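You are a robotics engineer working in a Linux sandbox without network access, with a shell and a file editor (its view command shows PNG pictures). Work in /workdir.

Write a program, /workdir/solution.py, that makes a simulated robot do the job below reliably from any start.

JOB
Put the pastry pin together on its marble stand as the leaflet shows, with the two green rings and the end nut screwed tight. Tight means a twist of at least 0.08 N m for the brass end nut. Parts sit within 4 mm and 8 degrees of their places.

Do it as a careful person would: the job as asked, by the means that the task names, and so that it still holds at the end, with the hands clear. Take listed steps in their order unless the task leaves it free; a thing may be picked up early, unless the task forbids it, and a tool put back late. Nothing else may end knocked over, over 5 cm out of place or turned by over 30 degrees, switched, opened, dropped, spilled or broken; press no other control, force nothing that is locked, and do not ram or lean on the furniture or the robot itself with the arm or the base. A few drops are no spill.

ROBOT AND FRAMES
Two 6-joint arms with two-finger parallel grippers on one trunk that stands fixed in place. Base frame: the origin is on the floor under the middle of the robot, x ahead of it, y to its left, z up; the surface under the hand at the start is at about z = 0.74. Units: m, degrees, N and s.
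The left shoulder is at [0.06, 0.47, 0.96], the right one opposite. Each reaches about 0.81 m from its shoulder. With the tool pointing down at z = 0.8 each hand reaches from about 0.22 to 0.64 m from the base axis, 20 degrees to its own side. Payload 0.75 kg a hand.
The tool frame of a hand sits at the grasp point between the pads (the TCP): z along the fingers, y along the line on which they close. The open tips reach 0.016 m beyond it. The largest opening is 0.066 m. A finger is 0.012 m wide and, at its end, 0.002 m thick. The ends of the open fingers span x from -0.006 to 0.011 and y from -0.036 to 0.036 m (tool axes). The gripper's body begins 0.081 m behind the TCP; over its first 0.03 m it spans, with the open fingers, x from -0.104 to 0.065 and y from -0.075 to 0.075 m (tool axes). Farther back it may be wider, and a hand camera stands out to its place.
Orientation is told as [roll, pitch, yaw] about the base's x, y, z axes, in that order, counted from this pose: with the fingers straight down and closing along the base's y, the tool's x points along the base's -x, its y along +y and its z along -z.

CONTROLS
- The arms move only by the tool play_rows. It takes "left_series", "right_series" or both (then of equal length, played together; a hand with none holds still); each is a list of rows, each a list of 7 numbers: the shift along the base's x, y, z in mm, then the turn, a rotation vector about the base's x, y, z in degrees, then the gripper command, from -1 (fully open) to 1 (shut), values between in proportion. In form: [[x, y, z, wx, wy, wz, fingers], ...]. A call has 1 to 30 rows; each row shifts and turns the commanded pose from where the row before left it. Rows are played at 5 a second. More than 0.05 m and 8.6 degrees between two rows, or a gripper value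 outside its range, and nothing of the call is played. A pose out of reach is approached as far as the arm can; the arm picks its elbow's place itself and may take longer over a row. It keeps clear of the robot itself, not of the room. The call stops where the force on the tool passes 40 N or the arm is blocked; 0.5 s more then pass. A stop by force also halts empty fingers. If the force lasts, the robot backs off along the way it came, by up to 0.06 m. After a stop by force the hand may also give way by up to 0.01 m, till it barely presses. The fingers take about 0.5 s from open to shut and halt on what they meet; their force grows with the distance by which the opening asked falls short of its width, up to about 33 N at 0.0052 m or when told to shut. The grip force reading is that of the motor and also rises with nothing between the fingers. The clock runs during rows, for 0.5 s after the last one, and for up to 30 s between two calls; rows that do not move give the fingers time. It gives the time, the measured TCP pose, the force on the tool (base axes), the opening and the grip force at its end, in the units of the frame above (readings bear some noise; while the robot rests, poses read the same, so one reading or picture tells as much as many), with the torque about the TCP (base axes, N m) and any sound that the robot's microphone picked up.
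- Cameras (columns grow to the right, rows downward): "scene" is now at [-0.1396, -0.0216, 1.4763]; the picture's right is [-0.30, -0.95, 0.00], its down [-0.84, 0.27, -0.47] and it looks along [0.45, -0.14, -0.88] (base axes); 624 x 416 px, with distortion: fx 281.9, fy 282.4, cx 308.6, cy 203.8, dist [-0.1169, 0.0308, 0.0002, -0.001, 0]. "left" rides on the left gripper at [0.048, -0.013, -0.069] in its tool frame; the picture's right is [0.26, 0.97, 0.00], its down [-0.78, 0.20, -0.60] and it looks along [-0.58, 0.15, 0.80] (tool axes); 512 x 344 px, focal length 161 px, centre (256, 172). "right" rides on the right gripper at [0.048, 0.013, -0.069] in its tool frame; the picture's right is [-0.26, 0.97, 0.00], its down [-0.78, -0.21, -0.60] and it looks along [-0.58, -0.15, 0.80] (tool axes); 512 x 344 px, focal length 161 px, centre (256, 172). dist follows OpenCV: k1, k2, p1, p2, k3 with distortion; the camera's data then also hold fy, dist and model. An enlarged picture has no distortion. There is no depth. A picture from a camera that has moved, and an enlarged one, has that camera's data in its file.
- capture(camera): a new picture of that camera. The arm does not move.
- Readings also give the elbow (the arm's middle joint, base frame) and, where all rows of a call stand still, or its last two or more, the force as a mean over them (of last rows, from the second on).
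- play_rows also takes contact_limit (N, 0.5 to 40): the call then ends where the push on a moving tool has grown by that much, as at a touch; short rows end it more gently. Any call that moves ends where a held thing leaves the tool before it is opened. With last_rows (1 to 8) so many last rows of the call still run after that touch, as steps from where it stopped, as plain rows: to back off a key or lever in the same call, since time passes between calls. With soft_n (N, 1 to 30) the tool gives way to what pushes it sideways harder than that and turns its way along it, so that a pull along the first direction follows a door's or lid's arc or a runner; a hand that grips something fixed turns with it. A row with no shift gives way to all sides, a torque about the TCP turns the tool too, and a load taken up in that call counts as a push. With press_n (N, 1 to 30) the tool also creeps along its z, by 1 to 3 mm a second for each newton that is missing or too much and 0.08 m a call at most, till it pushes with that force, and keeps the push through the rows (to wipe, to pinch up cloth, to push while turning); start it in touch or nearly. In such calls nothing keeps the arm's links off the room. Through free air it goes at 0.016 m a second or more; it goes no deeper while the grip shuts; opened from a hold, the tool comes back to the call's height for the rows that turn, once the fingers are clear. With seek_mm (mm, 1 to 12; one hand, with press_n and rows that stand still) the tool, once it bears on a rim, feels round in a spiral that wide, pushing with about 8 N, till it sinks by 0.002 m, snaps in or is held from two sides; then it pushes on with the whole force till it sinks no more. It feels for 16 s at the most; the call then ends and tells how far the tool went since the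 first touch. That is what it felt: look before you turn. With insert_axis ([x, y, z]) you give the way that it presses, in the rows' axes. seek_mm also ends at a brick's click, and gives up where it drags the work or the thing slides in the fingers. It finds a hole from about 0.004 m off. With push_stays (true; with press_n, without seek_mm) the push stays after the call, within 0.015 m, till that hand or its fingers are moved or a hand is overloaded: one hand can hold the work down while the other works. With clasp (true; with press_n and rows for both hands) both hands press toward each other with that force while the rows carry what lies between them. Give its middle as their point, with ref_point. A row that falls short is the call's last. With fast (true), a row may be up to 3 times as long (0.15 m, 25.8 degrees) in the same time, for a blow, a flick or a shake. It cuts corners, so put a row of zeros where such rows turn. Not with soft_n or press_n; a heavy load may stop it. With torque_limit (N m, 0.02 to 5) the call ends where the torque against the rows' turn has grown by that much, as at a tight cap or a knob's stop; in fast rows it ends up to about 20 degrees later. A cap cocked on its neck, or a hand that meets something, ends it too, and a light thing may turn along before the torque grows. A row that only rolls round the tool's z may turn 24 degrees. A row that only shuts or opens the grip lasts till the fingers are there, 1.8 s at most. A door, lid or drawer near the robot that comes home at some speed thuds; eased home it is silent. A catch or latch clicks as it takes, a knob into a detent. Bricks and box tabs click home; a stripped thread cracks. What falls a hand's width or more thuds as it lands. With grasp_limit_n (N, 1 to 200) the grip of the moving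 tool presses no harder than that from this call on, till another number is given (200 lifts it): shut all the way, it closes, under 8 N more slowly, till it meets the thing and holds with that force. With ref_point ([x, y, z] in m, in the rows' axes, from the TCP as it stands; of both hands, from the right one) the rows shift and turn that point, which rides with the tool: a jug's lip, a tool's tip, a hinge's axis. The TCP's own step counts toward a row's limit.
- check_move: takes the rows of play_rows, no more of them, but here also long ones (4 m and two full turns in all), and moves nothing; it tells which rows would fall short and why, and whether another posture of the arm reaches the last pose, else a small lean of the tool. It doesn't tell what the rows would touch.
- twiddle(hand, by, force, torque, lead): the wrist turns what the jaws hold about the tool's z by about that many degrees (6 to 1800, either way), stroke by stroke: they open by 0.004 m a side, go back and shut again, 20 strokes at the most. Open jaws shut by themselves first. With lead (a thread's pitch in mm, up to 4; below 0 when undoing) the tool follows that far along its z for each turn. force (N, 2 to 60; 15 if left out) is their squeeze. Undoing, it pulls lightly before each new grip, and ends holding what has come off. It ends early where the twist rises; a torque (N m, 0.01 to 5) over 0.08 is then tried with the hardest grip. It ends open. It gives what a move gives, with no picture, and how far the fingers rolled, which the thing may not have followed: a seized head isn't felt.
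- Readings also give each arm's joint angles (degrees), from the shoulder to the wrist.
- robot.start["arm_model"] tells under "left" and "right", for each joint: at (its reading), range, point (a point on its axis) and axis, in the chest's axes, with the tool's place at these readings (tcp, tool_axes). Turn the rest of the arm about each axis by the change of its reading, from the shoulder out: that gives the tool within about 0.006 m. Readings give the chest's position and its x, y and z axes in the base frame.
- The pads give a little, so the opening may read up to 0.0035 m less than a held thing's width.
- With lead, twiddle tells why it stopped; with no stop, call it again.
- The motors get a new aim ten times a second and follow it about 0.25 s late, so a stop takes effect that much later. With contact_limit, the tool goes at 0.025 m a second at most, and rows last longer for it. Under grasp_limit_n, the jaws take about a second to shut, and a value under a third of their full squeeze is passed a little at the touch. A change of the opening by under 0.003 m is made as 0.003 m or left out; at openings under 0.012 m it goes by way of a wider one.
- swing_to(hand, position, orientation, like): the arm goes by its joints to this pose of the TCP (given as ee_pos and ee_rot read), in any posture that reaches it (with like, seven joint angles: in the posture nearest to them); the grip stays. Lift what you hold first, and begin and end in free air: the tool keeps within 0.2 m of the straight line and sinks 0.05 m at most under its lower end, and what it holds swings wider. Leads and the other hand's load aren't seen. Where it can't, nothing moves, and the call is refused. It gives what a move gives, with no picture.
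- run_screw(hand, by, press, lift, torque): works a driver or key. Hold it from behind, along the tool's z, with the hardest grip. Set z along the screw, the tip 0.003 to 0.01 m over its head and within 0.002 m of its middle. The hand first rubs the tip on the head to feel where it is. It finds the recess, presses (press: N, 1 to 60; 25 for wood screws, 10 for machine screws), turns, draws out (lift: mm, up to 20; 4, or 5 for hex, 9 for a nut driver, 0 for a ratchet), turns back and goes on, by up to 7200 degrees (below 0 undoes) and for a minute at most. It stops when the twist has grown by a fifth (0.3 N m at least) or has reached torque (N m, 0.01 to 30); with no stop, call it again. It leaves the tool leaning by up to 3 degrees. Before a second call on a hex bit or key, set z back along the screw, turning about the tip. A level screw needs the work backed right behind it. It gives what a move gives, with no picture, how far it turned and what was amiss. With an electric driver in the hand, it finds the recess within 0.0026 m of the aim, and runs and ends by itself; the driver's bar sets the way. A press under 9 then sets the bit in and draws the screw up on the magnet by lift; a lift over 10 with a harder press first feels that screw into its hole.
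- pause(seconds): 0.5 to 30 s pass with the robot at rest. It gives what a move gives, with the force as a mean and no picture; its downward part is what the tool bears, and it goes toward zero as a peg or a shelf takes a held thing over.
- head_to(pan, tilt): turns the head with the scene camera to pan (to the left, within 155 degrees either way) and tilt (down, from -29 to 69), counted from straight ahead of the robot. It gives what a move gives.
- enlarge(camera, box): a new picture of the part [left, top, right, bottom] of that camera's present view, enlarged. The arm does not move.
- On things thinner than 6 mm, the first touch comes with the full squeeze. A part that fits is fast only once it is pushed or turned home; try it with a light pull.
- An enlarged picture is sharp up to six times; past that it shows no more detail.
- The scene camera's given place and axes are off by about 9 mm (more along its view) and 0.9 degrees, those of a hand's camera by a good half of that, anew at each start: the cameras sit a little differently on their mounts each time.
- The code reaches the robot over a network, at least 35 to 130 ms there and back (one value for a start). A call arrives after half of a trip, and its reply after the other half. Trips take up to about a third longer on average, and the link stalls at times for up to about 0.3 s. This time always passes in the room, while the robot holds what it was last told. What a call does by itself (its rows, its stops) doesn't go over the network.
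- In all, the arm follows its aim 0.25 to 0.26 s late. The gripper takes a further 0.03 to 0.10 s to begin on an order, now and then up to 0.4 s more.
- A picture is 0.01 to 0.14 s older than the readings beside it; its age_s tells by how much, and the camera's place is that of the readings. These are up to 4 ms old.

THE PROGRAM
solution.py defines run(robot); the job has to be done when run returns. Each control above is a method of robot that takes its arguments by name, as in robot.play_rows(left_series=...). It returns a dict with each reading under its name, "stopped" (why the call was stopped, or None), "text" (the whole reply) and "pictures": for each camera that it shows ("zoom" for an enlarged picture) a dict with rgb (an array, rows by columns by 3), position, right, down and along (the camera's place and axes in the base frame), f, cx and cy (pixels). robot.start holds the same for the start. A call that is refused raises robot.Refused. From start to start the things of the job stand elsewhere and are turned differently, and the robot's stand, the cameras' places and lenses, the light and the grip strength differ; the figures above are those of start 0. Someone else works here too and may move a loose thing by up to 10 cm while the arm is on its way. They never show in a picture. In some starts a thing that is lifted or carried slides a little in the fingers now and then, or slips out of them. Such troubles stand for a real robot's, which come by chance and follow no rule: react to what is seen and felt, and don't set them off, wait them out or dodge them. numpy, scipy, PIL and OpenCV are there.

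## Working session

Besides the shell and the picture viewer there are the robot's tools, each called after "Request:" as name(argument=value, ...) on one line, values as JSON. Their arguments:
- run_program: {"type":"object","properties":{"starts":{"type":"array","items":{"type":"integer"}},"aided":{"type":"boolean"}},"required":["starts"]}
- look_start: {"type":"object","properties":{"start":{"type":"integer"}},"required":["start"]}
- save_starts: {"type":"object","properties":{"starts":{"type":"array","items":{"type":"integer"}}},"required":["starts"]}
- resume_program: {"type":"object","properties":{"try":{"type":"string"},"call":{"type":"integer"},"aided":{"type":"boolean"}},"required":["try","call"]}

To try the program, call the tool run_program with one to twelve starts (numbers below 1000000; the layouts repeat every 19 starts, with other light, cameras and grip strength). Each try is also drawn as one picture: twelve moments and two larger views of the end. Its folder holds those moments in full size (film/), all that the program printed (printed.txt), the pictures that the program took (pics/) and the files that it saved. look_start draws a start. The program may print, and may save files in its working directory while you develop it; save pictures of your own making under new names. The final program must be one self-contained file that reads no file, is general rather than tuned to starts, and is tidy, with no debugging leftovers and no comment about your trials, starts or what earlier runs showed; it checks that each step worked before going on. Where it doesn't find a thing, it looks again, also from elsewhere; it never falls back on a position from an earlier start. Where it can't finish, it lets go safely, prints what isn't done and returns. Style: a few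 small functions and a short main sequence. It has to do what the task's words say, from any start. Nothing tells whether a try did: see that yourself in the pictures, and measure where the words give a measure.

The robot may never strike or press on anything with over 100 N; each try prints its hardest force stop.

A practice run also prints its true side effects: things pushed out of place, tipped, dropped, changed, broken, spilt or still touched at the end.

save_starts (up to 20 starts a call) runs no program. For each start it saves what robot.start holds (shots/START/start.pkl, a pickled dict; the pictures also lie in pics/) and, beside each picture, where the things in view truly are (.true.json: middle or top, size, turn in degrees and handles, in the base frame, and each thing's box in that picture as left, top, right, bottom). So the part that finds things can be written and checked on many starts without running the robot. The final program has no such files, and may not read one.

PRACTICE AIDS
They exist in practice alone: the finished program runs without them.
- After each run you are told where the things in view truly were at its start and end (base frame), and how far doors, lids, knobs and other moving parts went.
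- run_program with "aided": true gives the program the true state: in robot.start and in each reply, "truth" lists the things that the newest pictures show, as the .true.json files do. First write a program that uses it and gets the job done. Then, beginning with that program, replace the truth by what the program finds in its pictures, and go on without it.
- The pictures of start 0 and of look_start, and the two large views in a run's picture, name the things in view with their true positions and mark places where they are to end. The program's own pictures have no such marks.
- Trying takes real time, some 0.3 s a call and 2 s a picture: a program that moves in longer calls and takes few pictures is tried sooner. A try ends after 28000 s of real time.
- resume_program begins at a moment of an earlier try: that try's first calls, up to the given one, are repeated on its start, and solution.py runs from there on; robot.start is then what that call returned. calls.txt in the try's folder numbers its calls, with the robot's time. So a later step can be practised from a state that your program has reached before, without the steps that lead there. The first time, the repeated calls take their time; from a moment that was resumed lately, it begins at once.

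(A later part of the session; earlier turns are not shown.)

View /workdir/v/sc0.png

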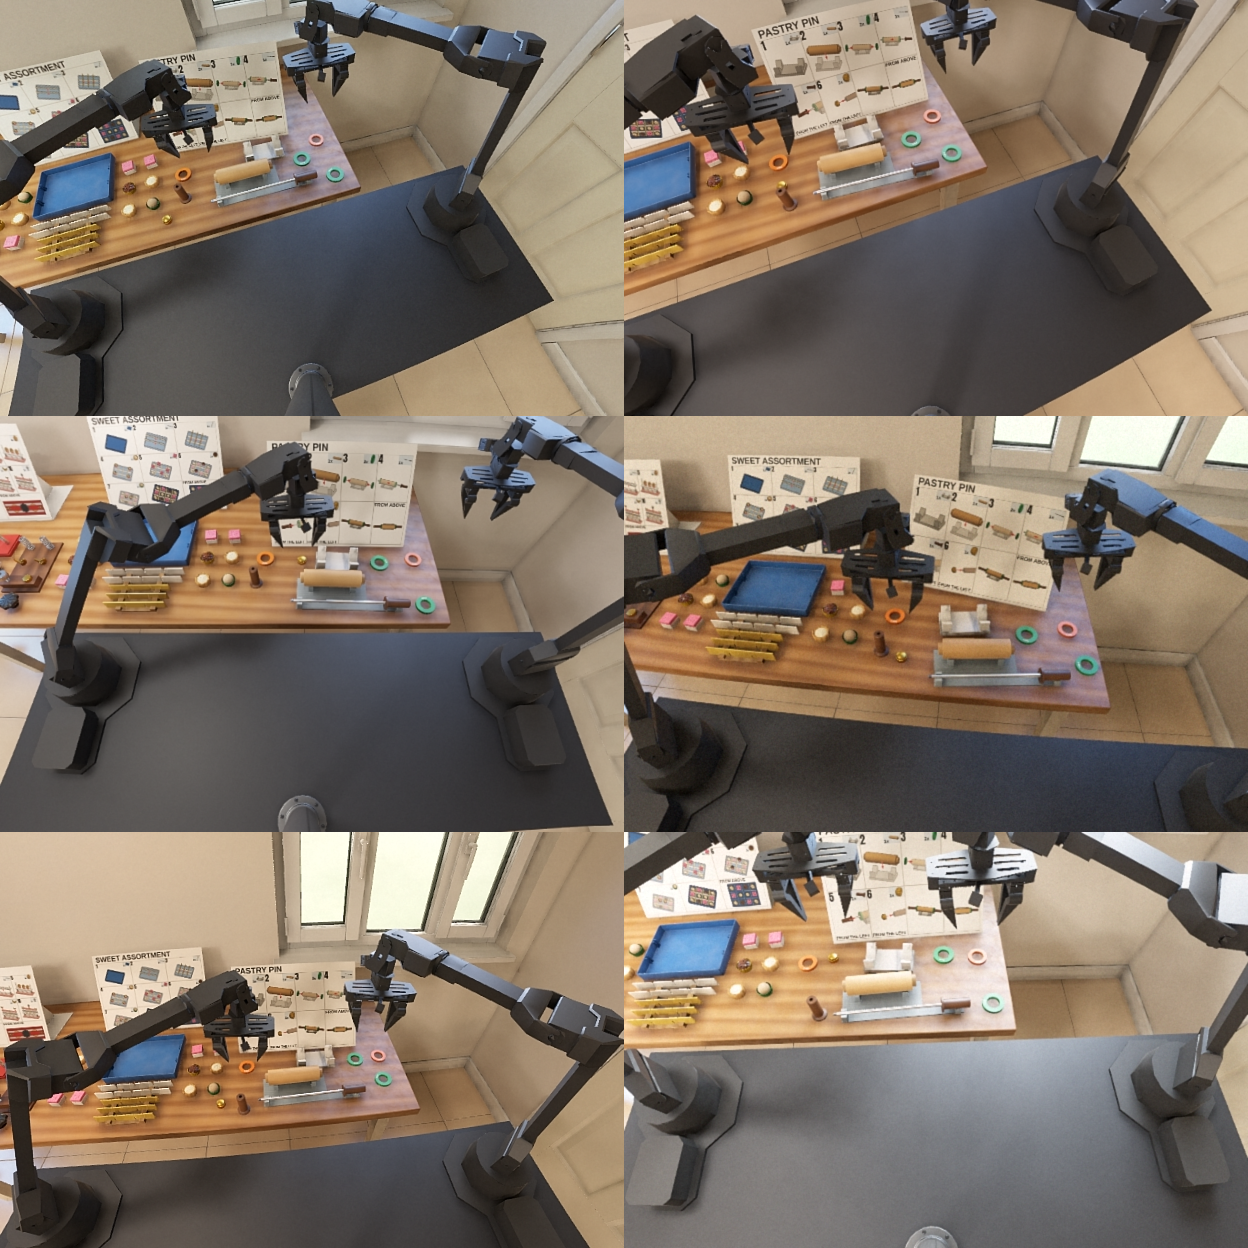

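View /workdir/v/sc1.png

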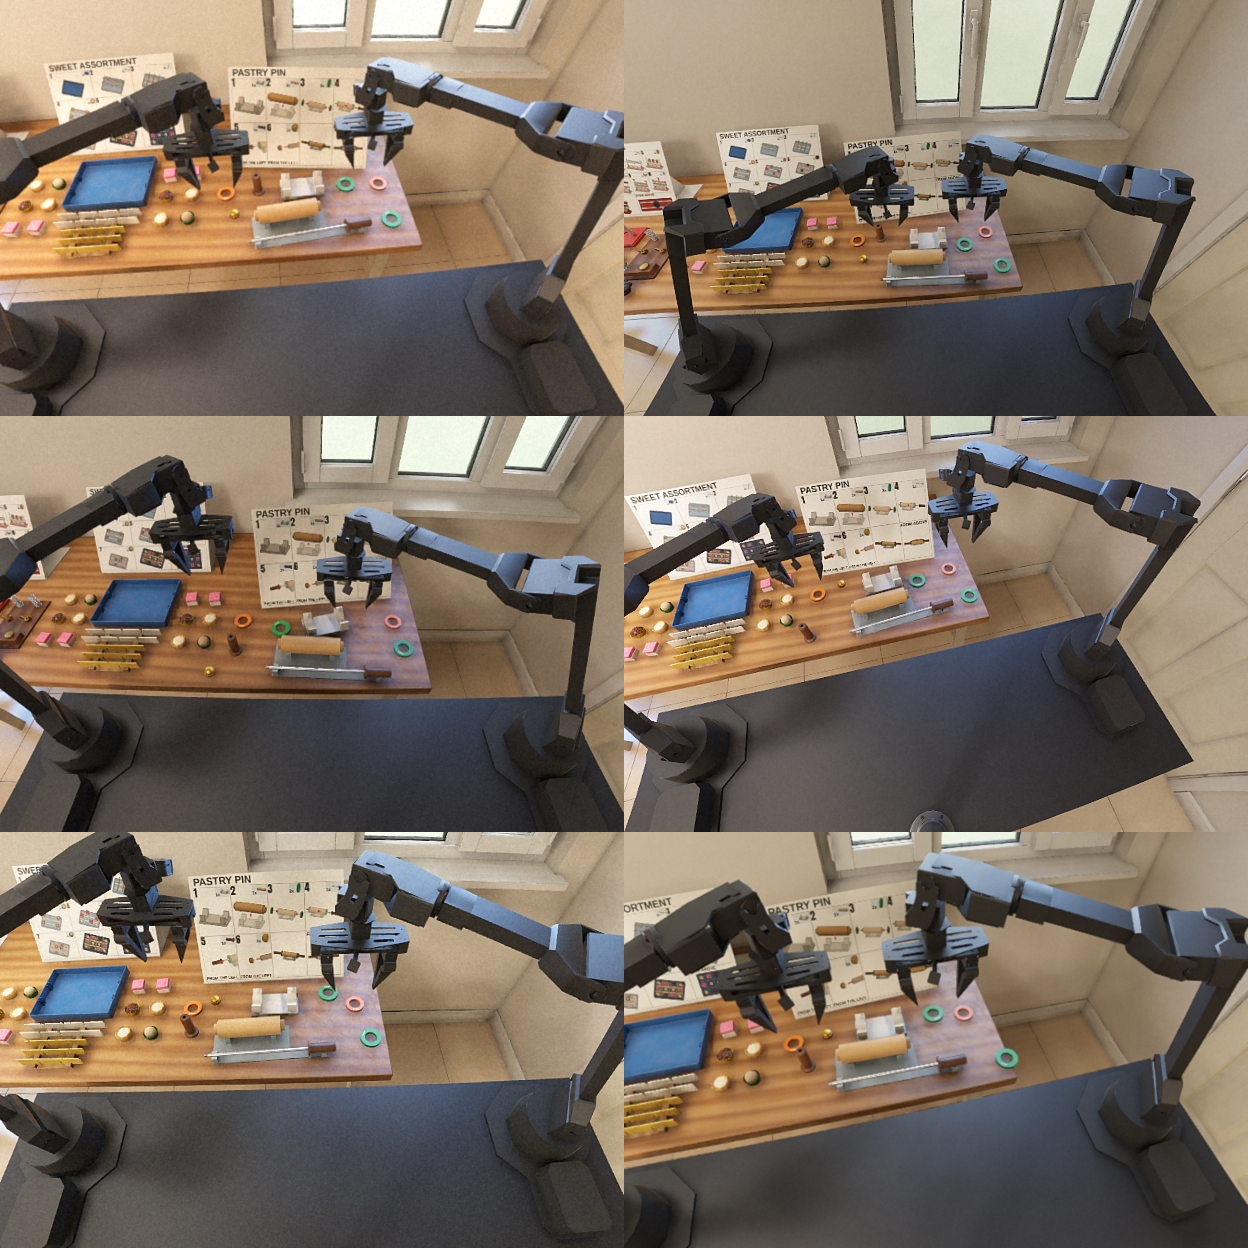

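```bash
cd /workdir; cat > solution.py <<'EOF'
import numpy as np, pickle
from scipy.spatial.transform import Rotation as Rot

def proj(p, X):
    d=np.asarray(X)-p['position']
    x,y=d@p['right']/(d@p['along']), d@p['down']/(d@p['along'])
    if 'dist' in p:
        k=p['dist']; r2=x*x+y*y; s=1+k[0]*r2+k[1]*r2*r2
        x,y=x*s,y*s
    return np.array([p['cx']+p['f']*x,p['cy']+p.get('fy',p['f'])*y])

def run(robot):
    s=robot.start
    print(s.keys())
    T={t['name']:t for t in s['truth']} if isinstance(s['truth'],list) else s['truth']
    print(s['truth'])
    r=robot.play_rows(left_series=[[-5,25,5,0,0,0,-1]]*10,right_series=[[-5,-20,0,0,0,0,-1]]*10)
    print(r['text']); print(r.keys(), r['pictures'].keys())
    r=robot.head_to(pan=0,tilt=45)
    print(r['text']); print(r.keys(), r['pictures'].keys())
    r=robot.capture(camera='scene')
    p=r['pictures']['scene']
    def zoom(X,w):
        c=proj(p,X)
        r=robot.enlarge(camera='scene',box=[int(c[0]-w/2),int(c[1]-w/3),int(c[0]+w/2),int(c[1]+w/3)])
        print(r['text'],{k:(v if k!='rgb' else v.shape) for k,v in r['pictures']['zoom'].items()})
    L=np.array(T['pastry pin leaflet']['centre'])
    zoom(L,200)
    for dy in (0.1,-0.1):
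        for dz in (0.06,-0.06):
            zoom(L+[dz*0.5,dy,dz],100)
    zoom(T['marble pin stand']['centre'],100)
    zoom(T['handled axle']['centre'],150)
    zoom(T['loose pin handle']['centre'],100)
EOF
```

```text
(no output)
```

Request:
run_program(starts=[10], aided=true)

```text
start 10: the program ran to its end; ended at 5 s after 11 calls; force stops 0; side effects: none; picture: runs/002_start10/film.png
truly, at the start (base frame, m): marble pin stand middle [0.478, 0.08, 0.762], turned -90.0 degrees; pin barrel middle [0.379, 0.14, 0.781], turned -177.0 degrees; green gauge ring middle [0.519, -0.072, 0.744], turned 97.0 degrees; green gauge ring middle [0.36, -0.176, 0.744], turned 152.0 degrees; handled axle middle [0.314, 0.087, 0.766], turned 89.0 degrees; loose pin handle middle [0.396, 0.306, 0.775], turned -25.0 degrees; brass end nut middle [0.502, 0.253, 0.749], turned -170.0 degrees; notched rest middle [0.352, 0.089, 0.754], turned -87.0 degrees; orange gauge ring middle [0.475, 0.315, 0.744], turned -90.0 degrees; tamarind ball middle [0.39, 0.417, 0.755], turned -97.0 degrees; orange gauge ring middle [0.475, -0.145, 0.744], turned -90.0 degrees; coconut tart middle [0.475, 0.417, 0.751], turned -90.0 degrees; coconut tart middle [0.39, 0.493, 0.751], turned -97.0 degrees; pink coconut square middle [0.56, 0.417, 0.754], turned -83.0 degrees; coconut drop middle [0.475, 0.493, 0.754], turned -90.0 degrees; pastry pin leaflet middle [0.673, 0.09, 0.873], turned -88.0 degrees
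truly, at the end (base frame, m): marble pin stand middle [0.478, 0.08, 0.762], turned -90.0 degrees; pin barrel middle [0.379, 0.14, 0.781], turned -177.0 degrees; green gauge ring middle [0.519, -0.072, 0.744], turned 97.0 degrees; green gauge ring middle [0.36, -0.176, 0.744], turned 152.0 degrees; handled axle middle [0.314, 0.087, 0.766], turned 89.0 degrees; loose pin handle middle [0.396, 0.306, 0.775], turned -25.0 degrees; brass end nut middle [0.502, 0.253, 0.749], turned -170.0 degrees; coconut tart middle [0.39, 0.493, 0.751], turned -97.0 degrees; tamarind ball middle [0.39, 0.417, 0.755], turned -97.0 degrees; short divider middle [0.302, 0.675, 0.759], turned -90.0 degrees; short divider middle [0.331, 0.675, 0.759], turned -90.0 degrees; short divider middle [0.36, 0.675, 0.759], turned -90.0 degrees; long divider middle [0.389, 0.675, 0.759], turned -90.0 degrees; coconut drop middle [0.475, 0.493, 0.754], turned -90.0 degrees; orange gauge ring middle [0.475, -0.145, 0.744], turned -90.0 degrees; divider rack middle [0.36, 0.675, 0.747], turned -90.0 degrees
-7.065e-01]), 'along': array([ 7.065e-01, -6.000e-04, -7.077e-01]), 'f': 1026.7, 'cx': 408.4, 'cy': 330.0, 'age_s': 0.034, 'rgb': (414, 624, 3)}
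5.99 times; it has an f, cx and cy of its own {'position': array([-1.1670e-01, -1.0000e-04,  1.4999e+00]), 'right': array([-9.e-04, -1.e+00,  0.e+00]), 'down': array([-7.077e-01,  6.000e-04, -7.065e-01]), 'along': array([ 7.065e-01, -6.000e-04, -7.077e-01]), 'f': 2025.9, 'cx': 713.0, 'cy': 586.3, 'age_s': 0.016, 'rgb': (414, 624, 3)}
6.13 times; it has an f, cx and cy of its own {'position': array([-1.1670e-01, -1.0000e-04,  1.4999e+00]), 'right': array([-9.e-04, -1.e+00,  0.e+00]), 'down': array([-7.077e-01,  6.000e-04, -7.065e-01]), 'along': array([ 7.065e-01, -6.000e-04, -7.077e-01]), 'f': 2073.4, 'cx': 707.4, 'cy': 317.9, 'age_s': 0.032, 'rgb': (414, 624, 3)}
6.08 times; it has an f, cx and cy of its own {'position': array([-1.1670e-01, -1.0000e-04,  1.4999e+00]), 'right': array([-9.e-04, -1.e+00,  0.e+00]), 'down': array([-7.077e-01,  6.000e-04, -7.065e-01]), 'along': array([ 7.065e-01, -6.000e-04, -7.077e-01]), 'f': 2053.5, 'cx': 296.7, 'cy': 588.6, 'age_s': 0.015, 'rgb': (414, 624, 3)}
6.20 times; it has an f, cx and cy of its own {'position': array([-1.1670e-01, -1.0000e-04,  1.4999e+00]), 'right': array([-9.e-04, -1.e+00,  0.e+00]), 'down': array([-7.077e-01,  6.000e-04, -7.065e-01]), 'along': array([ 7.065e-01, -6.000e-04, -7.077e-01]), 'f': 2096.3, 'cx': 296.7, 'cy': 317.6, 'age_s': 0.014, 'rgb': (414, 624, 3)}
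6.12 times; it has an f, cx and cy of its own {'position': array([-1.1670e-01, -1.0000e-04,  1.4999e+00]), 'right': array([-9.e-04, -1.e+00,  0.e+00]), 'down': array([-7.077e-01,  6.000e-04, -7.065e-01]), 'along': array([ 7.065e-01, -6.000e-04, -7.077e-01]), 'f': 2067.5, 'cx': 495.0, 'cy': -13.7, 'age_s': 0.017, 'rgb': (414, 624, 3)}
3.98 times; it has an f, cx and cy of its own {'position': array([-1.1670e-01, -1.0000e-04,  1.4999e+00]), 'right': array([-9.e-04, -1.e+00,  0.e+00]), 'down': array([-7.077e-01,  6.000e-04, -7.065e-01]), 'along': array([ 7.065e-01, -6.000e-04, -7.077e-01]), 'f': 1344.6, 'cx': 458.4, 'cy': -144.1, 'age_s': 0.043, 'rgb': (414, 624, 3)}
5.91 times; it has an f, cx and cy of its own {'position': array([-1.1670e-01, -1.0000e-04,  1.4999e+00]), 'right': array([-9.e-04, -1.e+00,  0.e+00]), 'down': array([-7.077e-01,  6.000e-04, -7.065e-01]), 'along': array([ 7.065e-01, -6.000e-04, -7.077e-01]), 'f': 1998.8, 'cx': 1019.6, 'cy': -134.7, 'age_s': 0.022, 'rgb': (414, 624, 3)}
```

```bash
cd /workdir; ls -R runs | head -60; cat runs/002_start10/calls.txt; cut -c1-900 runs/002_start10/printed.txt | head -60
```

```text
runs:
002_start10

runs/002_start10:
calls.txt
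film
film.png
pics
printed.txt
solution.py

runs/002_start10/film:
00_0s.png
01_0s.png
02_0s.png
03_4s.png
04_4s.png
05_4s.png
06_4s.png
07_4s.png
08_4s.png
09_5s.png
10_5s.png
11_5s.png

runs/002_start10/pics:
000_left.json
000_left.png
000_right.json
000_right.png
000_scene.json
000_scene.png
003_scene.json
003_scene.png
004_zoom.json
004_zoom.png
005_zoom.json
005_zoom.png
006_zoom.json
006_zoom.png
007_zoom.json
007_zoom.png
008_zoom.json
008_zoom.png
009_zoom.json
009_zoom.png
010_zoom.json
010_zoom.png
011_zoom.json
011_zoom.png
1 2.6 s play_rows
2 3.9 s head_to
3 4.1 s capture
4 4.2 s enlarge
5 4.4 s enlarge
6 4.5 s enlarge
7 4.7 s enlarge
8 4.9 s enlarge
9 5.1 s enlarge
10 5.2 s enlarge
11 5.4 s enlarge
dict_keys(['stopped', 'text', 'time_s', 'left_ee_pos', 'left_ee_rot', 'left_ft_force', 'left_torque', 'left_gripper_width', 'left_grasp_force', 'left_joint angles', 'left_elbow', 'right_ee_pos', 'right_ee_rot', 'right_ft_force', 'right_torque', 'right_gripper_width', 'right_grasp_force', 'right_joint angles', 'right_elbow', 'chest position', 'chest axes', 'head pan, tilt', 'truth', 'pictures', 'arm_model'])
[{'name': 'marble pin stand', 'centre': [0.478, 0.08, 0.762], 'size': [0.13, 0.072, 0.043], 'yaw': -90.0, 'tilt': 0, 'foot_top_z': [0.74, 0.783]}, {'name': 'pin barrel', 'centre': [0.379, 0.14, 0.781], 'size': [0.048, 0.048, 0.18], 'yaw': -177.0, 'tilt': 90, 'foot_top_z': [0.757, 0.805]}, {'name': 'green gauge ring', 'centre': [0.519, -0.072, 0.744], 'size': [0.056, 0.056, 0.009], 'yaw': 97.0, 'tilt': 0, 'foot_top_z': [0.74, 0.749]}, {'name': 'green gauge ring', 'centre': [0.36, -0.176, 0.744], 'size': [0.056, 0.056, 0.009], 'yaw': 152.0, 'tilt': 0, 'foot_top_z': [0.74, 0.749]}, {'name': 'handled axle', 'centre': [0.314, 0.087, 0.766], 'size': [0.038, 0.038, 0.33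], 'yaw': 89.0, 'tilt': 90, 'foot_top_z': [0.747, 0.785]}, {'name': 'loose pin handle', 'centre': [0.396, 0.306, 0.775], 'size': [0.038, 0.038, 0.07], 'yaw': -25.0, 'tilt': 0, 'foot_top_z': [0.74, 0.81]}, {'name': 'brass end nut'
time_s: 2.6
left_ee_pos: [0.2836, 0.5027, 1.1289]
left_ee_rot: [0.1, 1.2, 0.0]
left_ft_force: [3.4, -0.8, -1.0]
left_torque: [0.05, -0.14, 0.09]
left_gripper_width: 0.066
left_grasp_force: 0.1
left_joint angles: [-8.1, -22.9, 0.0, 99.6, -0.3, 104.6, -8.2]
left_elbow: [-0.0009, 0.4608, 1.26]
right_ee_pos: [0.2254, -0.285, 1.0613]
right_ee_rot: [-0.6, 0.6, 0.3]
right_ft_force: [3.6, 5.5, 3.3]
right_torque: [0.05, -0.07, -0.09]
right_gripper_width: 0.066
right_grasp_force: 0.1
right_joint angles: [48.2, -20.4, 0.0, 110.6, 0.1, 90.7, 47.8]
right_elbow: [0.0279, -0.5059, 1.2619]
left joints allow a turn about the tool's z of: [160.0, -180.0]
right joints allow a turn about the tool's z of: [120.0, -220.0]
chest position: [0.0001, -0.0001, 0.96]
chest axes: [[1.0, 0.0, 0.0], [0.0, 1.0, 0.0], [0.0, 0.0, 1.0]]
head pan, tilt: [-1.1, 56.7]
dict_keys(['stopped', 'text', 'time_s', 'left_ee_pos', 'left_ee_rot', 'left_ft_force', 'left_torque', 'left_gripper_width', 'left_grasp_force', 'left_joint angles', 'left_elbow', 'right_ee_pos', 'right_ee_rot', 'right_ft_force', 'right_torque', 'right_gripper_width', 'right_grasp_force', 'right_joint angles', 'right_elbow', "left joints allow a turn about the tool's z of", "right joints allow a turn about the tool's z of", 'chest position', 'chest axes', 'head pan, tilt', 'truth', 'pictures']) dict_keys([])
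time_s: 3.9
left_ee_pos: [0.2832, 0.5026, 1.1292]
left_ee_rot: [0.1, 1.3, -0.1]
left_ft_force: [0.9, -1.6, -2.7]
left_torque: [0.08, -0.11, 0.07]
left_gripper_width: 0.066
left_grasp_force: 0.2
left_joint angles: [-8.1, -22.9, 0.0, 99.5, -0.3, 104.7, -8.3]
left_elbow: [-0.0009, 0.4608, 1.26]
right_ee_pos: [0.2251, -0.2859, 1.0607]
right_ee_rot: [-0.7, 0.7, 0.3]
right_ft_force: [2.5, 5.7, 3.2]
right_torque: [0.02, -0.05, -0.12]
right_gripper_width: 0.066
right_grasp_force: 0.0
right_joint angles: [48.1, -20.5, 0.0, 110.8, 0.1, 90.7, 47.7]
right_elbow: [0.0271, -0.5071, 1.2621]
chest position: [0.0001, -0.0001, 0.96]
chest axes: [[1.0, 0.0, 0.0], [0.0, 1.0, 0.0], [0.0, 0.0, 1.0]]
head pan, tilt: [0.0, 45.1]
dict_keys(['stopped', 'text', 'time_s', 'left_ee_pos', 'left_ee_rot', 'left_ft_force', 'left_torque', 'left_gripper_width', 'left_grasp_force', 'left_joint angles', 'left_elbow', 'right_ee_pos', 'right_ee_rot', 'right_ft_force', 'right_torque', 'right_gripper_width', 'right_grasp_force', 'right_joint angles', 'right_elbow', 'chest position', 'chest axes', 'head pan, tilt', 'truth', 'pictures']) dict_keys([])
3.04 times; it has an f, cx and cy of its own {'position': array([-1.1670e-01, -1.0000e-04,  1.4999e+00]), 'right': array([-9.e-04, -1.e+00,  0.e+00]), 'down': array([-7.077e-01,  6.000e-04, -7.065e-01]), 'along': array([ 7.065e-01, -6.000e-04, -7.077e-01]), 'f': 1026.7, 'cx': 408.4, 'cy': 330.0, 'age_s': 0.034, 'rgb': (414, 624, 3)}
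5.99 times; it has an f, cx and cy of its own {'position': array([-1.1670e-01, -1.0000e-04,  1.4999e+00]), 'right': array([-9.e-04, -1.e+00,  0.e+00]), 'down': array([-7.077e-01,  6.000e-04, -7.065e-01]), 'along': array([ 7.065e-01, -6.000e-04, -7.077e-01]), 'f': 2025.9, 'cx': 713.0, 'cy': 586.3, 'age_s': 0.016, 'rgb': (414, 624, 3)}
6.13 times; it has an f, cx and cy of its own {'position': array([-1.1670e-01, -1.0000e-04,  1.4999e+00]), 'right': array([-9.e-04, -1.e+00,  0.e+00]), 'down': array([-7.077e-01,  6.000e-04, -7.065e-01]), 'along': array([ 7.065e-01, -6.000e-04, -7.077e-01]), 'f': 2073.4, 'cx': 707.4, 'cy': 317.9, 'age_s': 0.032, 'rgb': (414, 624, 3)}
6.08 times; it has an f, cx and cy of its own {'position': array([-1.1670e-01, -1.0000e-04,  1.4999e+00]), 'right': array([-9.e-04, -1.e+00,  0.e+00]), 'down': array([-7.077e-01,  6.000e-04, -7.065e-01]), 'along': array([ 7.065e-01, -6.000e-04, -7.077e-01]), 'f': 2053.5, 'cx': 296.7, 'cy': 588.6, 'age_s': 0.015, 'rgb': (414, 624, 3)}
6.20 times; it has an f, cx and cy of its own {'position': array([-1.1670e-01, -1.0000e-04,  1.4999e+00]), 'right': array([-9.e-04, -1.e+00,  0.e+00]), 'down': array([-7.077e-01,  6.000e-04, -7.065e-01]), 'along': array([ 7.065e-01, -6.000e-04, -7.077e-01]), 'f': 2096.3, 'cx': 296.7, 'cy': 317.6, 'age_s': 0.014, 'rgb': (414, 624, 3)}
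6.12 times; it has an f, cx and cy of its own {'position': array([-1.1670e-01, -1.0000e-04,  1.4999e+00]), 'right': array([-9.e-04, -1.e+00,  0.e+00]), 'down': array([-7.077e-01,  6.000e-04, -7.065e-01]), 'along': array([ 7.065e-01, -6.000e-04, -7.077e-01]), 'f': 2067.5, 'cx': 495.0, 'cy': -13.7, 'age_s': 0.017, 'rgb': (414, 624, 3)}
3.98 times; it has an f, cx and cy of its own {'position': array([-1.1670e-01, -1.0000e-04,  1.4999e+00]), 'right': array([-9.e-04, -1.e+00,  0.e+00]), 'down': array([-7.077e-01,  6.000e-04, -7.065e-01]), 'along': array([ 7.065e-01, -6.000e-04, -7.077e-01]), 'f': 1344.6, 'cx': 458.4, 'cy': -144.1, 'age_s': 0.043, 'rgb': (414, 624, 3)}
5.91 times; it has an f, cx and cy of its own {'position': array([-1.1670e-01, -1.0000e-04,  1.4999e+00]), 'right': array([-9.e-04, -1.e+00,  0.e+00]), 'down': array([-7.077e-01,  6.000e-04, -7.065e-01]), 'along': array([ 7.065e-01, -6.000e-04, -7.077e-01]), 'f': 1998.8, 'cx': 1019.6, 'cy': -134.7, 'age_s': 0.022, 'rgb': (414, 624, 3)}
```

```bash
cd /workdir; cat > tile.py <<'EOF'
import sys
from PIL import Image, ImageDraw
out=sys.argv[1]; cols=int(sys.argv[2]); fs=sys.argv[3:]
ims=[Image.open(f).convert('RGB') for f in fs]
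w=max(i.width for i in ims); h=max(i.height for i in ims)
rows=(len(ims)+cols-1)//cols
W=Image.new('RGB',(w*cols,h*rows))
for k,i in enumerate(ims):
    W.paste(i,(w*(k%cols),h*(k//cols)))
    ImageDraw.Draw(W).text((w*(k%cols)+3,h*(k//cols)+3),fs[k].split('/')[-1],fill=(255,255,0))
W.save(out)
EOF
P=runs/002_start10/pics; python3 tile.py v/a.png 2 $P/005_zoom.png $P/007_zoom.png $P/006_zoom.png $P/008_zoom.png;  python3 tile.py v/b.png 2 $P/003_scene.png $P/009_zoom.png $P/010_zoom.png $P/011_zoom.png
```

```text
(no output)
```

View /workdir/v/a.png

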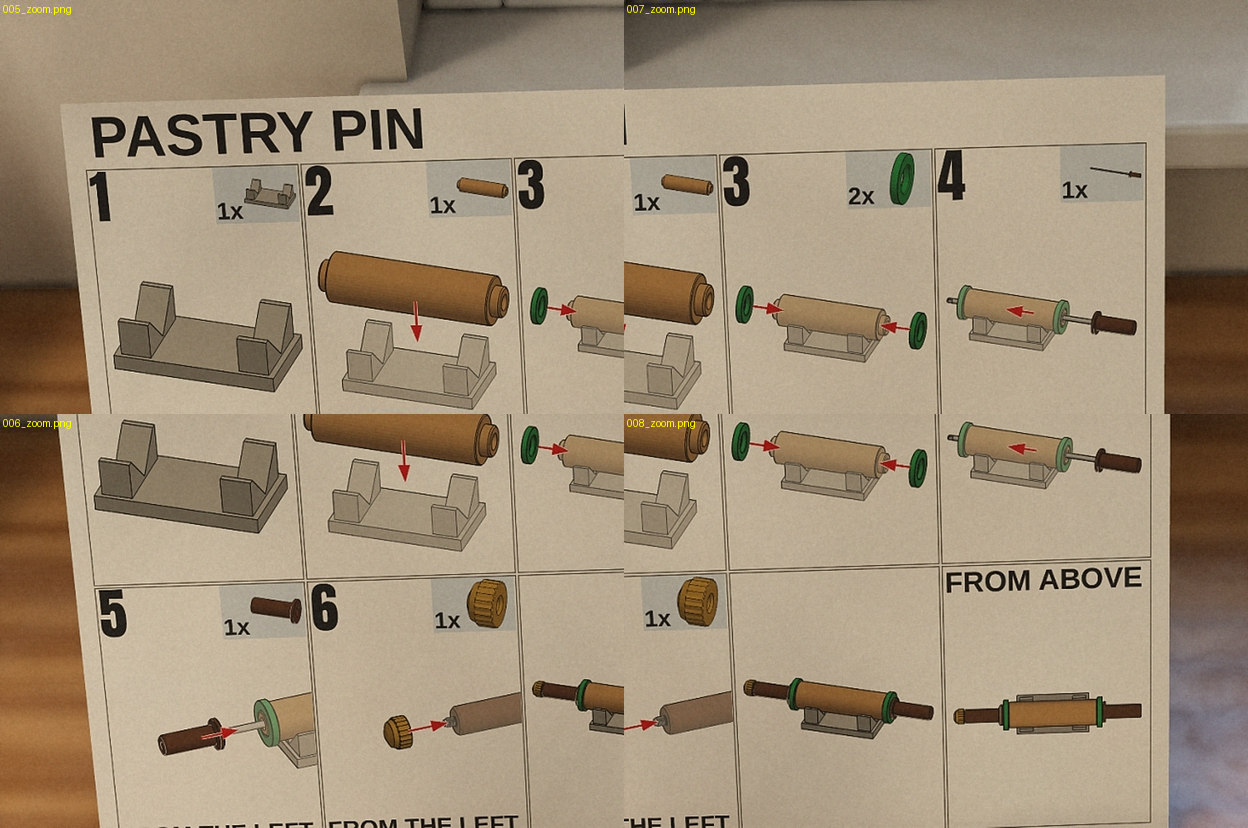

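View /workdir/v/b.png

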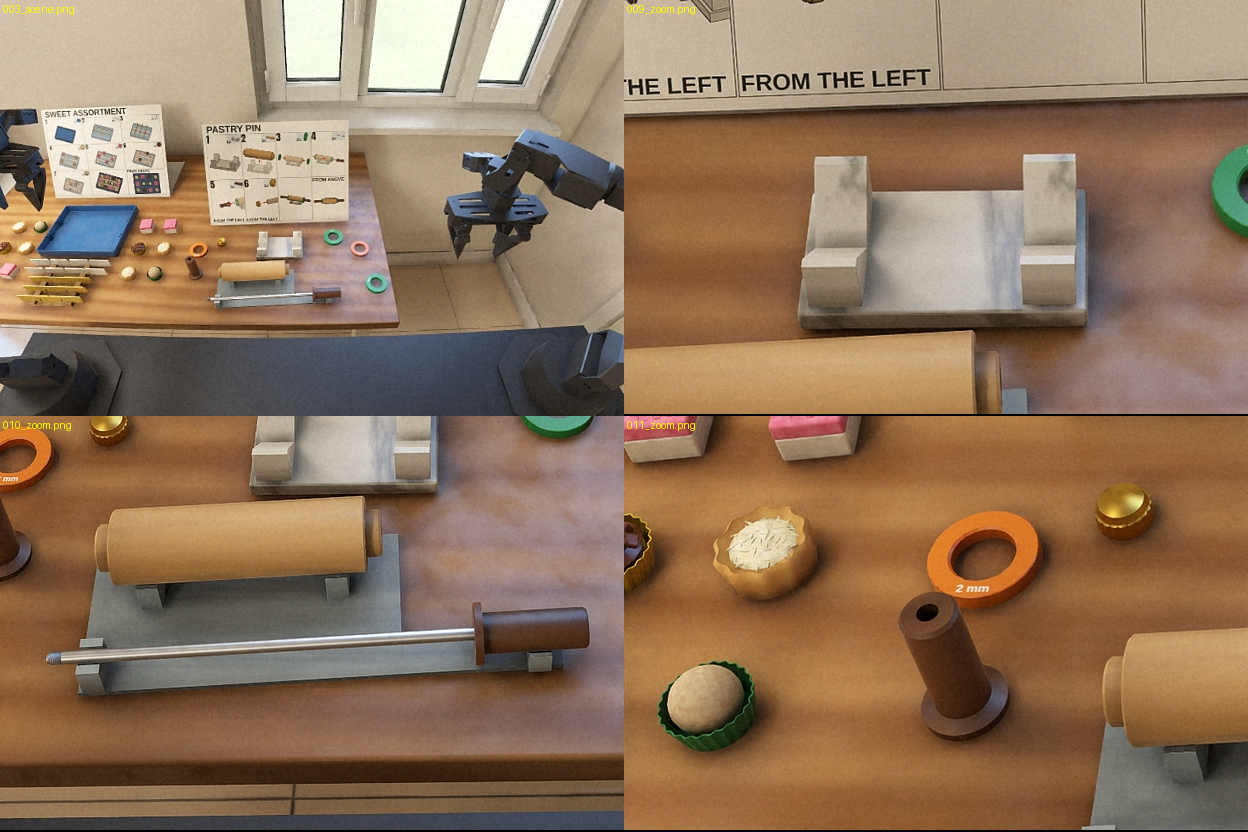

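```bash
cd /workdir; cat > base.py <<'EOF'
import numpy as np, pickle
from scipy.spatial.transform import Rotation as Rot
np.set_printoptions(precision=4,suppress=True,linewidth=200)
R0=np.diag([-1.,1,-1])
def unit(v): v=np.asarray(v,float); return v/np.linalg.norm(v)
def rv(v): return Rot.from_rotvec(np.asarray(v,float),degrees=True).as_matrix()
def vr(R): return Rot.from_matrix(R).as_rotvec(degrees=True)
def rpy(a): return Rot.from_euler('xyz',a,degrees=True).as_matrix()@R0
def frame(z,x):
    z=unit(z); x=unit(np.asarray(x,float)-z*(z@x)); return np.column_stack([x,np.cross(z,x),z])
def proj(p, X):
    d=np.asarray(X)-p['position']
    x,y=d@p['right']/(d@p['along']), d@p['down']/(d@p['along'])
    if 'dist' in p:
        k=p['dist']; r2=x*x+y*y; s=1+k[0]*r2+k[1]*r2*r2
        x,y=x*s,y*s
    return np.array([p['cx']+p['f']*x,p['cy']+p.get('fy',p['f'])*y])
class B:
    def __init__(s,robot):
        s.robot=robot; s.r=robot.start; s.g={'left':-1,'right':-1}
        s.cmd={h:s.pose(h) for h in s.g}
        s.T={}
        for t in robot.start.get('truth',[]): s.T.setdefault(t['name'],[]).append(t)
    def pose(s,h): return np.array(s.r[h+'_ee_pos']),rpy(s.r[h+'_ee_rot'])
    def rows(s,h,rows,**k):
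        s.r=s.robot.play_rows(**{h+'_series':[[float(x) for x in r] for r in rows]},**k)
        p,R=s.cmd[h]
        for r in rows: p=p+np.array(r[:3])/1000; R=rv(r[3:6])@R
        s.cmd[h]=(p,R)
        if s.r['stopped']: print('STOP',s.r['stopped'])
        return s.r
    def go(s,h,p,R=None,v=25,w=7,**k):
        p0,Rc=s.cmd[h]
        if R is None: R=Rc
        d=(np.array(p)-p0)*1000; a=vr(R@Rc.T)
        n=int(max(1,np.ceil(np.linalg.norm(d)/v),np.ceil(np.linalg.norm(a)/w)))
        rows=[[*(d/n),*(a/n),s.g[h]]]*n
        for i in range(0,n,30): s.rows(h,rows[i:i+30],**k)
    def err(s,h):
        p,R=s.pose(h); return np.r_[(p-s.cmd[h][0])*1000, vr(R@s.cmd[h][1].T)].round(1)
    def cap(s,c): return s.robot.capture(camera=c)['pictures'][c]
    def zoom(s,c,p,X,w):
        u=proj(p,X); H,W=p['rgb'].shape[:2]; h=w*H/W
        x=min(max(u[0]-w/2,0),W-w); y=min(max(u[1]-h/2,0),H-h)
        return s.robot.enlarge(camera=c,box=[int(x),int(y),int(x+w),int(y+h)])['pictures']['zoom']
EOF
cat > exp.py <<'EOF'
def run(robot):
    b=B(robot)
    robot.head_to(pan=0,tilt=50)
    b.go('left',[0.3,0.4,1.0],R0)
    print('L',b.err('left'))
    h='right'
    b.go(h,[0.40,-0.1,0.90],R0); print(b.err(h),b.r[h+'_ft_force'])
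    for i in range(3):
        b.rows(h,[[0,0,0,0,0,0,-1]]); print('still',b.err(h),b.r[h+'_ft_force'],b.r['time_s'])
    for ax in range(3):
        for sg in (1,-1):
            out=[]
            for i in range(8):
                p0=b.pose(h)[0]
                row=[0]*6+[-1]; row[ax]=sg*1.0
                b.rows(h,[row]); out.append(round(((b.pose(h)[0]-p0)*1000)[ax],1))
            print(ax,sg,[float(o) for o in out],b.err(h),b.r[h+'_ft_force'])
    p=b.cap('scene')
    b.zoom('scene',p,b.pose(h)[0]+[0,0,0.08],130)
    b.cap(h)
    b.go(h,[0.40,-0.1,0.90],frame([0,1,-1],[0,1,1])); print(b.err(h),b.r[h+'_joint angles'])
    p=b.cap('scene')
    b.zoom('scene',p,b.pose(h)[0]+[0,-0.05,0.05],130)
    b.cap(h)
    b.go(h,[0.40,-0.1,0.90],frame([0,1,0],[0,0,1])); print(b.err(h),b.r[h+'_joint angles'])
    p=b.cap('scene')
    b.zoom('scene',p,b.pose(h)[0]+[0,-0.08,0.0],130)
    b.go(h,[0.40,-0.1,0.90],frame([0,1,0],[-0.6,0,-0.8])); print(b.err(h),b.r[h+'_joint angles'])
    p=b.cap('scene')
    b.zoom('scene',p,b.pose(h)[0]+[0,-0.08,0.0],130)
EOF
cat base.py exp.py > solution.py
```

```text
(no output)
```

Request:
run_program(starts=[0], aided=true)

```text
start 0: the program ran to its end; ended at 59 s after 67 calls; force stops 0; side effects: none; picture: runs/003_start0/film.png
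truly, at the start (base frame, m): marble pin stand middle [0.475, -0.059, 0.762], turned -92.0 degrees; pin barrel middle [0.396, 0.02, 0.781], turned 179.0 degrees; green gauge ring middle [0.412, -0.172, 0.744], turned -97.0 degrees; green gauge ring middle [0.318, -0.255, 0.744], turned 119.0 degrees; handled axle middle [0.327, -0.029, 0.766], turned 85.0 degrees; loose pin handle middle [0.383, 0.217, 0.775], turned -93.0 degrees; brass end nut middle [0.322, 0.279, 0.749], turned 49.0 degrees; notched rest middle [0.365, -0.03, 0.754], turned -91.0 degrees; orange gauge ring middle [0.475, 0.215, 0.744], turned -90.0 degrees; tamarind ball middle [0.39, 0.317, 0.755], turned -97.0 degrees; orange gauge ring middle [0.475, -0.245, 0.744], turned -90.0 degrees; coconut tart middle [0.475, 0.317, 0.751], turned -90.0 degrees; pastry pin leaflet middle [0.654, 0.035, 0.873], turned -97.0 degrees; coconut tart middle [0.39, 0.393, 0.751], turned -97.0 degrees; pink coconut square middle [0.56, 0.317, 0.754], turned -83.0 degrees; coconut drop middle [0.475, 0.393, 0.754], turned -90.0 degrees
truly, at the end (base frame, m): marble pin stand middle [0.475, -0.059, 0.762], turned -92.0 degrees; pin barrel middle [0.396, 0.02, 0.781], turned 179.0 degrees; green gauge ring middle [0.412, -0.172, 0.744], turned -97.0 degrees; green gauge ring middle [0.318, -0.255, 0.744], turned 119.0 degrees; handled axle middle [0.327, -0.029, 0.766], turned 85.0 degrees; loose pin handle middle [0.383, 0.217, 0.775], turned -93.0 degrees; brass end nut middle [0.322, 0.279, 0.749], turned 49.0 degrees; notched rest middle [0.365, -0.03, 0.754], turned -91.0 degrees; orange gauge ring middle [0.475, -0.245, 0.744], turned -90.0 degrees; coconut tart middle [0.39, 0.393, 0.751], turned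 -97.0 degrees; tamarind ball middle [0.39, 0.317, 0.755], turned -97.0 degrees; pastry pin leaflet middle [0.654, 0.035, 0.873], turned -97.0 degrees; short divider middle [0.302, 0.575, 0.759], turned -90.0 degrees; short divider middle [0.331, 0.575, 0.759], turned -90.0 degrees; coconut drop middle [0.475, 0.393, 0.754], turned -90.0 degrees; short divider middle [0.36, 0.575, 0.759], turned -90.0 degrees
L [ 0.5 -4.1  5.3 -0.6 -0.1 -0.1]
[-2.  -5.7 -1.7 -0.5  0.5  0.2] [-7.7, -9.1, -0.2]
still [-1.7 -4.9 -2.  -0.4  0.4  0.2] [-7.5, -9.0, -0.4] 7.3
still [-1.7 -4.8 -2.  -0.4  0.4  0.2] [-6.7, -8.5, -1.1] 8.1
still [-1.6 -4.6 -1.9 -0.4  0.4  0.2] [-5.7, -8.0, 0.4] 8.9
0 1 [0.4, 0.5, -0.1, 0.7, 0.7, 0.5, 0.1, 1.0] [-5.8 -2.  -1.9 -0.3  0.4  0.2] [-9.2, -8.1, -1.4]
0 -1 [0.3, 0.1, 0.1, 0.3, 0.1, 0.0, -0.6, -0.1] [ 2.4 -2.2 -3.5 -0.2  0.3  0.1] [5.6, 4.4, 1.1]
1 1 [0.8, 0.2, 0.0, 0.5, 0.1, 1.6, 0.8, 1.4] [-0.2 -4.8 -2.3 -0.3  0.4  0. ] [-6.9, -8.9, -0.6]
1 -1 [0.2, 0.1, 0.1, -0.1, -1.2, -0.1, -1.5, -0.4] [-2.9  0.3 -9.9 -0.5  0.6  0. ] [8.4, 10.9, -1.7]
2 1 [1.0, 0.1, 0.4, 0.2, -0.1, 0.3, 0.5, 0.7] [ -4.9  -2.5 -14.8  -1.    1.    0. ] [-0.4, 0.9, -4.9]
2 -1 [0.3, 0.7, 0.2, 0.1, 0.1, 0.0, 0.0, 0.0] [-1.9  0.1 -5.4 -0.1  0.2  0. ] [6.2, 6.7, 0.4]
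[-2.7 -0.  -7.1 -2.   0.7  0.1] [34.6, 22.3, 0.0, 103.5, 56.8, 42.7, 85.0]
[-4.4  1.4  0.3 -2.1  1.  -0.2] [27.1, 36.2, 0.0, 113.5, 113.0, 74.8, 28.6]
[-4.2  1.3 -0.2  0.4  1.2  0.4] [26.9, 38.0, 0.0, 112.7, 113.7, 77.7, -115.3]
```

```bash
cd /workdir; P=runs/003_start0/pics; ls $P | grep png; python3 tile.py v/a.png 2 $(ls $P/*zoom.png) $(ls $P/0[1-9]*right.png)
```

```text
000_left.png
000_right.png
000_scene.png
063_scene.png
064_zoom.png
065_right.png
067_scene.png
068_zoom.png
069_right.png
071_scene.png
072_zoom.png
074_scene.png
075_zoom.png
```

View /workdir/v/a.png

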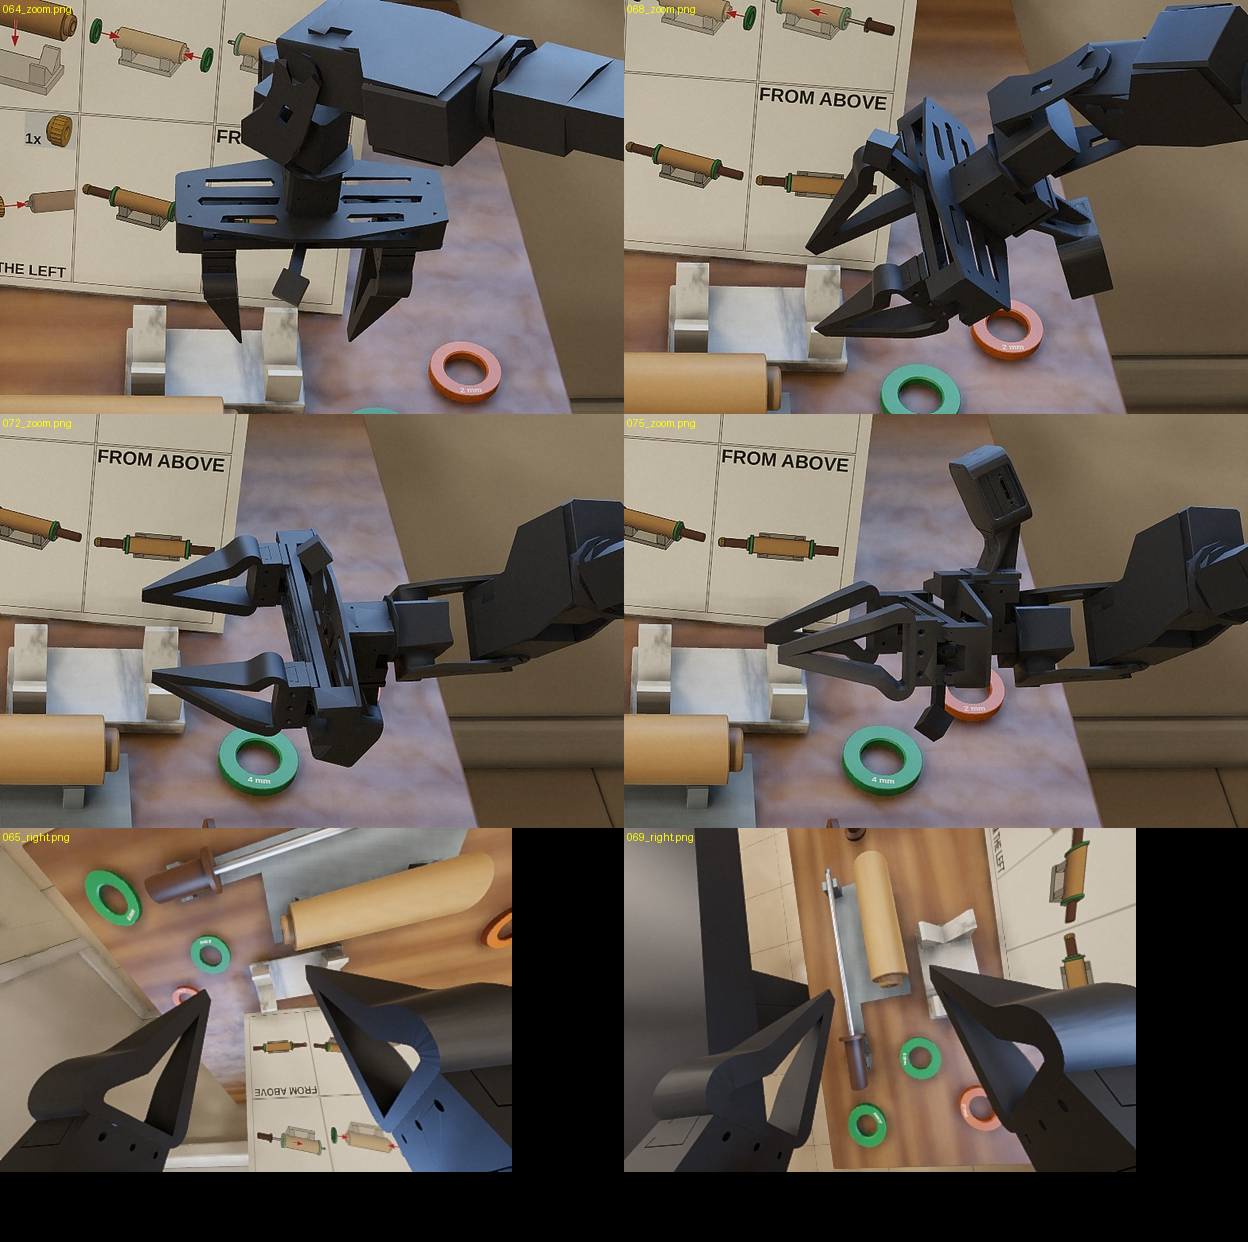

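```bash
cd /workdir; cat >> base.py <<'EOF'
J=[0,1,3,4,5,6]
class Kin:
    def __init__(s,start,h):
        m=start['arm_model'][h]; s.h=h
        C=np.array(start['chest axes']).T; c=np.array(start['chest position'])
        s.at=np.array(m['at'])[J]; s.P=np.array(m['point'])[J]@C.T+c; s.A=np.array([unit(C@a) for a in np.array(m['axis'])[J]])
        s.p=C@m['tcp']+c; s.R=Rot.from_matrix(C@np.array(m['tool_axes']).T).as_matrix()
    def fk(s,q):
        R=np.eye(3); t=np.zeros(3); P=[];A=[]
        for j in range(6):
            P.append(R@s.P[j]+t); A.append(R@s.A[j])
            Q=rv(s.A[j]*(q[j]-s.at[j])); t=t+R@(s.P[j]-Q@s.P[j]); R=R@Q
        p=R@s.p+t; P=np.array(P); A=np.array(A)
        return p,R@s.R,np.vstack([np.cross(A,p-P).T*np.pi/180,A.T]),P
    def ik(s,p,R,q):
        q=np.array(q,float)
        for i in range(60):
            p1,R1,Jm,_=s.fk(q); e=np.r_[p-p1,vr(R@R1.T)]
            d=np.linalg.solve(Jm,e); q+=d*min(1,15/np.abs(d).max())
            if np.abs(d).max()<1e-5: break
        return q
    def read(s,r):
        q=np.array(r[s.h+'_joint angles'])[J]; p=np.array(r[s.h+'_ee_pos']); R=rpy(r[s.h+'_ee_rot'])
        p1,R1,Jm,P=s.fk(q)
        A=np.vstack([Jm[:3]/1e-4,Jm[3:]/0.1,np.eye(6)/0.1]); e=np.r_[(p-p1)/1e-4,vr(R@R1.T)/0.1,np.zeros(6)]
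        return q+np.linalg.lstsq(A,e,rcond=None)[0]
EOF
cat > exp.py <<'EOF'
def run(robot):
    b=B(robot)
    b.go('left',[0.3,0.4,1.0],R0)
    h='right'; K=Kin(robot.start,h)
    log=[]
    b.go(h,[0.40,-0.1,0.90],frame([0,1,-1],[0,1,1]))
    q=K.read(b.r); qc=K.ik(*b.cmd[h],q)
    print(q,qc, K.fk(np.array(b.r[h+'_joint angles'])[J])[0]-b.pose(h)[0])
    def step(dq,tag):
        nonlocal qc
        qc=qc+dq; p,R,_,_=K.fk(qc); b.go(h,p,R)
        log.append((tag,qc.copy(),K.read(b.r),{k:v for k,v in b.r.items() if k not in('pictures','truth')}))
    for j in range(6):
        e=np.eye(6)[j]
        step(e*4,(j,'big'))
        for i in range(12): step(-e*0.25,(j,'dn'))
        step(-e*4,(j,'big'))
        for i in range(12): step(e*0.25,(j,'up'))
    pickle.dump(log,open('jlog.pkl','wb'))
EOF
cat base.py exp.py > solution.py
```

```text
(no output)
```

Request:
run_program(starts=[0])

```text
start 0: the program ran to its end; ended at 134 s after 158 calls; force stops 0; side effects: none; picture: runs/004_start0/film.png
truly, at the start (base frame, m): marble pin stand middle [0.475, -0.059, 0.762], turned -92.0 degrees; pin barrel middle [0.396, 0.02, 0.781], turned 179.0 degrees; green gauge ring middle [0.412, -0.172, 0.744], turned -97.0 degrees; green gauge ring middle [0.318, -0.255, 0.744], turned 119.0 degrees; handled axle middle [0.327, -0.029, 0.766], turned 85.0 degrees; loose pin handle middle [0.383, 0.217, 0.775], turned -93.0 degrees; brass end nut middle [0.322, 0.279, 0.749], turned 49.0 degrees; notched rest middle [0.365, -0.03, 0.754], turned -91.0 degrees; orange gauge ring middle [0.475, 0.215, 0.744], turned -90.0 degrees; tamarind ball middle [0.39, 0.317, 0.755], turned -97.0 degrees; orange gauge ring middle [0.475, -0.245, 0.744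], turned -90.0 degrees; coconut tart middle [0.475, 0.317, 0.751], turned -90.0 degrees; pastry pin leaflet middle [0.654, 0.035, 0.873], turned -97.0 degrees; coconut tart middle [0.39, 0.393, 0.751], turned -97.0 degrees; pink coconut square middle [0.56, 0.317, 0.754], turned -83.0 degrees; coconut drop middle [0.475, 0.393, 0.754], turned -90.0 degrees
truly, at the end (base frame, m): marble pin stand middle [0.475, -0.059, 0.762], turned -92.0 degrees; pin barrel middle [0.396, 0.02, 0.781], turned 179.0 degrees; green gauge ring middle [0.412, -0.172, 0.744], turned -97.0 degrees; green gauge ring middle [0.318, -0.255, 0.744], turned 119.0 degrees; handled axle middle [0.327, -0.029, 0.766], turned 85.0 degrees; loose pin handle middle [0.383, 0.217, 0.775], turned -93.0 degrees; brass end nut middle [0.322, 0.279, 0.749], turned 49.0 degrees; notched rest middle [0.365, -0.03, 0.754], turned -91.0 degrees; orange gauge ring middle [0.475, -0.245, 0.744], turned -90.0 degrees; coconut tart middle [0.39, 0.393, 0.751], turned -97.0 degrees; tamarind ball middle [0.39, 0.317, 0.755], turned -97.0 degrees; pastry pin leaflet middle [0.654, 0.035, 0.873], turned -97.0 degrees; short divider middle [0.302, 0.575, 0.759], turned -90.0 degrees; short divider middle [0.331, 0.575, 0.759], turned -90.0 degrees; short divider middle [0.36, 0.575, 0.759], turned -90.0 degrees; coconut drop middle [0.475, 0.393, 0.754], turned -90.0 degrees
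[ 34.0835  20.9658 103.491   56.1964  42.5678  85.2997] [ 33.9249  21.7099 104.0901  59.7918  42.7928  81.9987] [-0.0003  0.0001 -0.0003]
```

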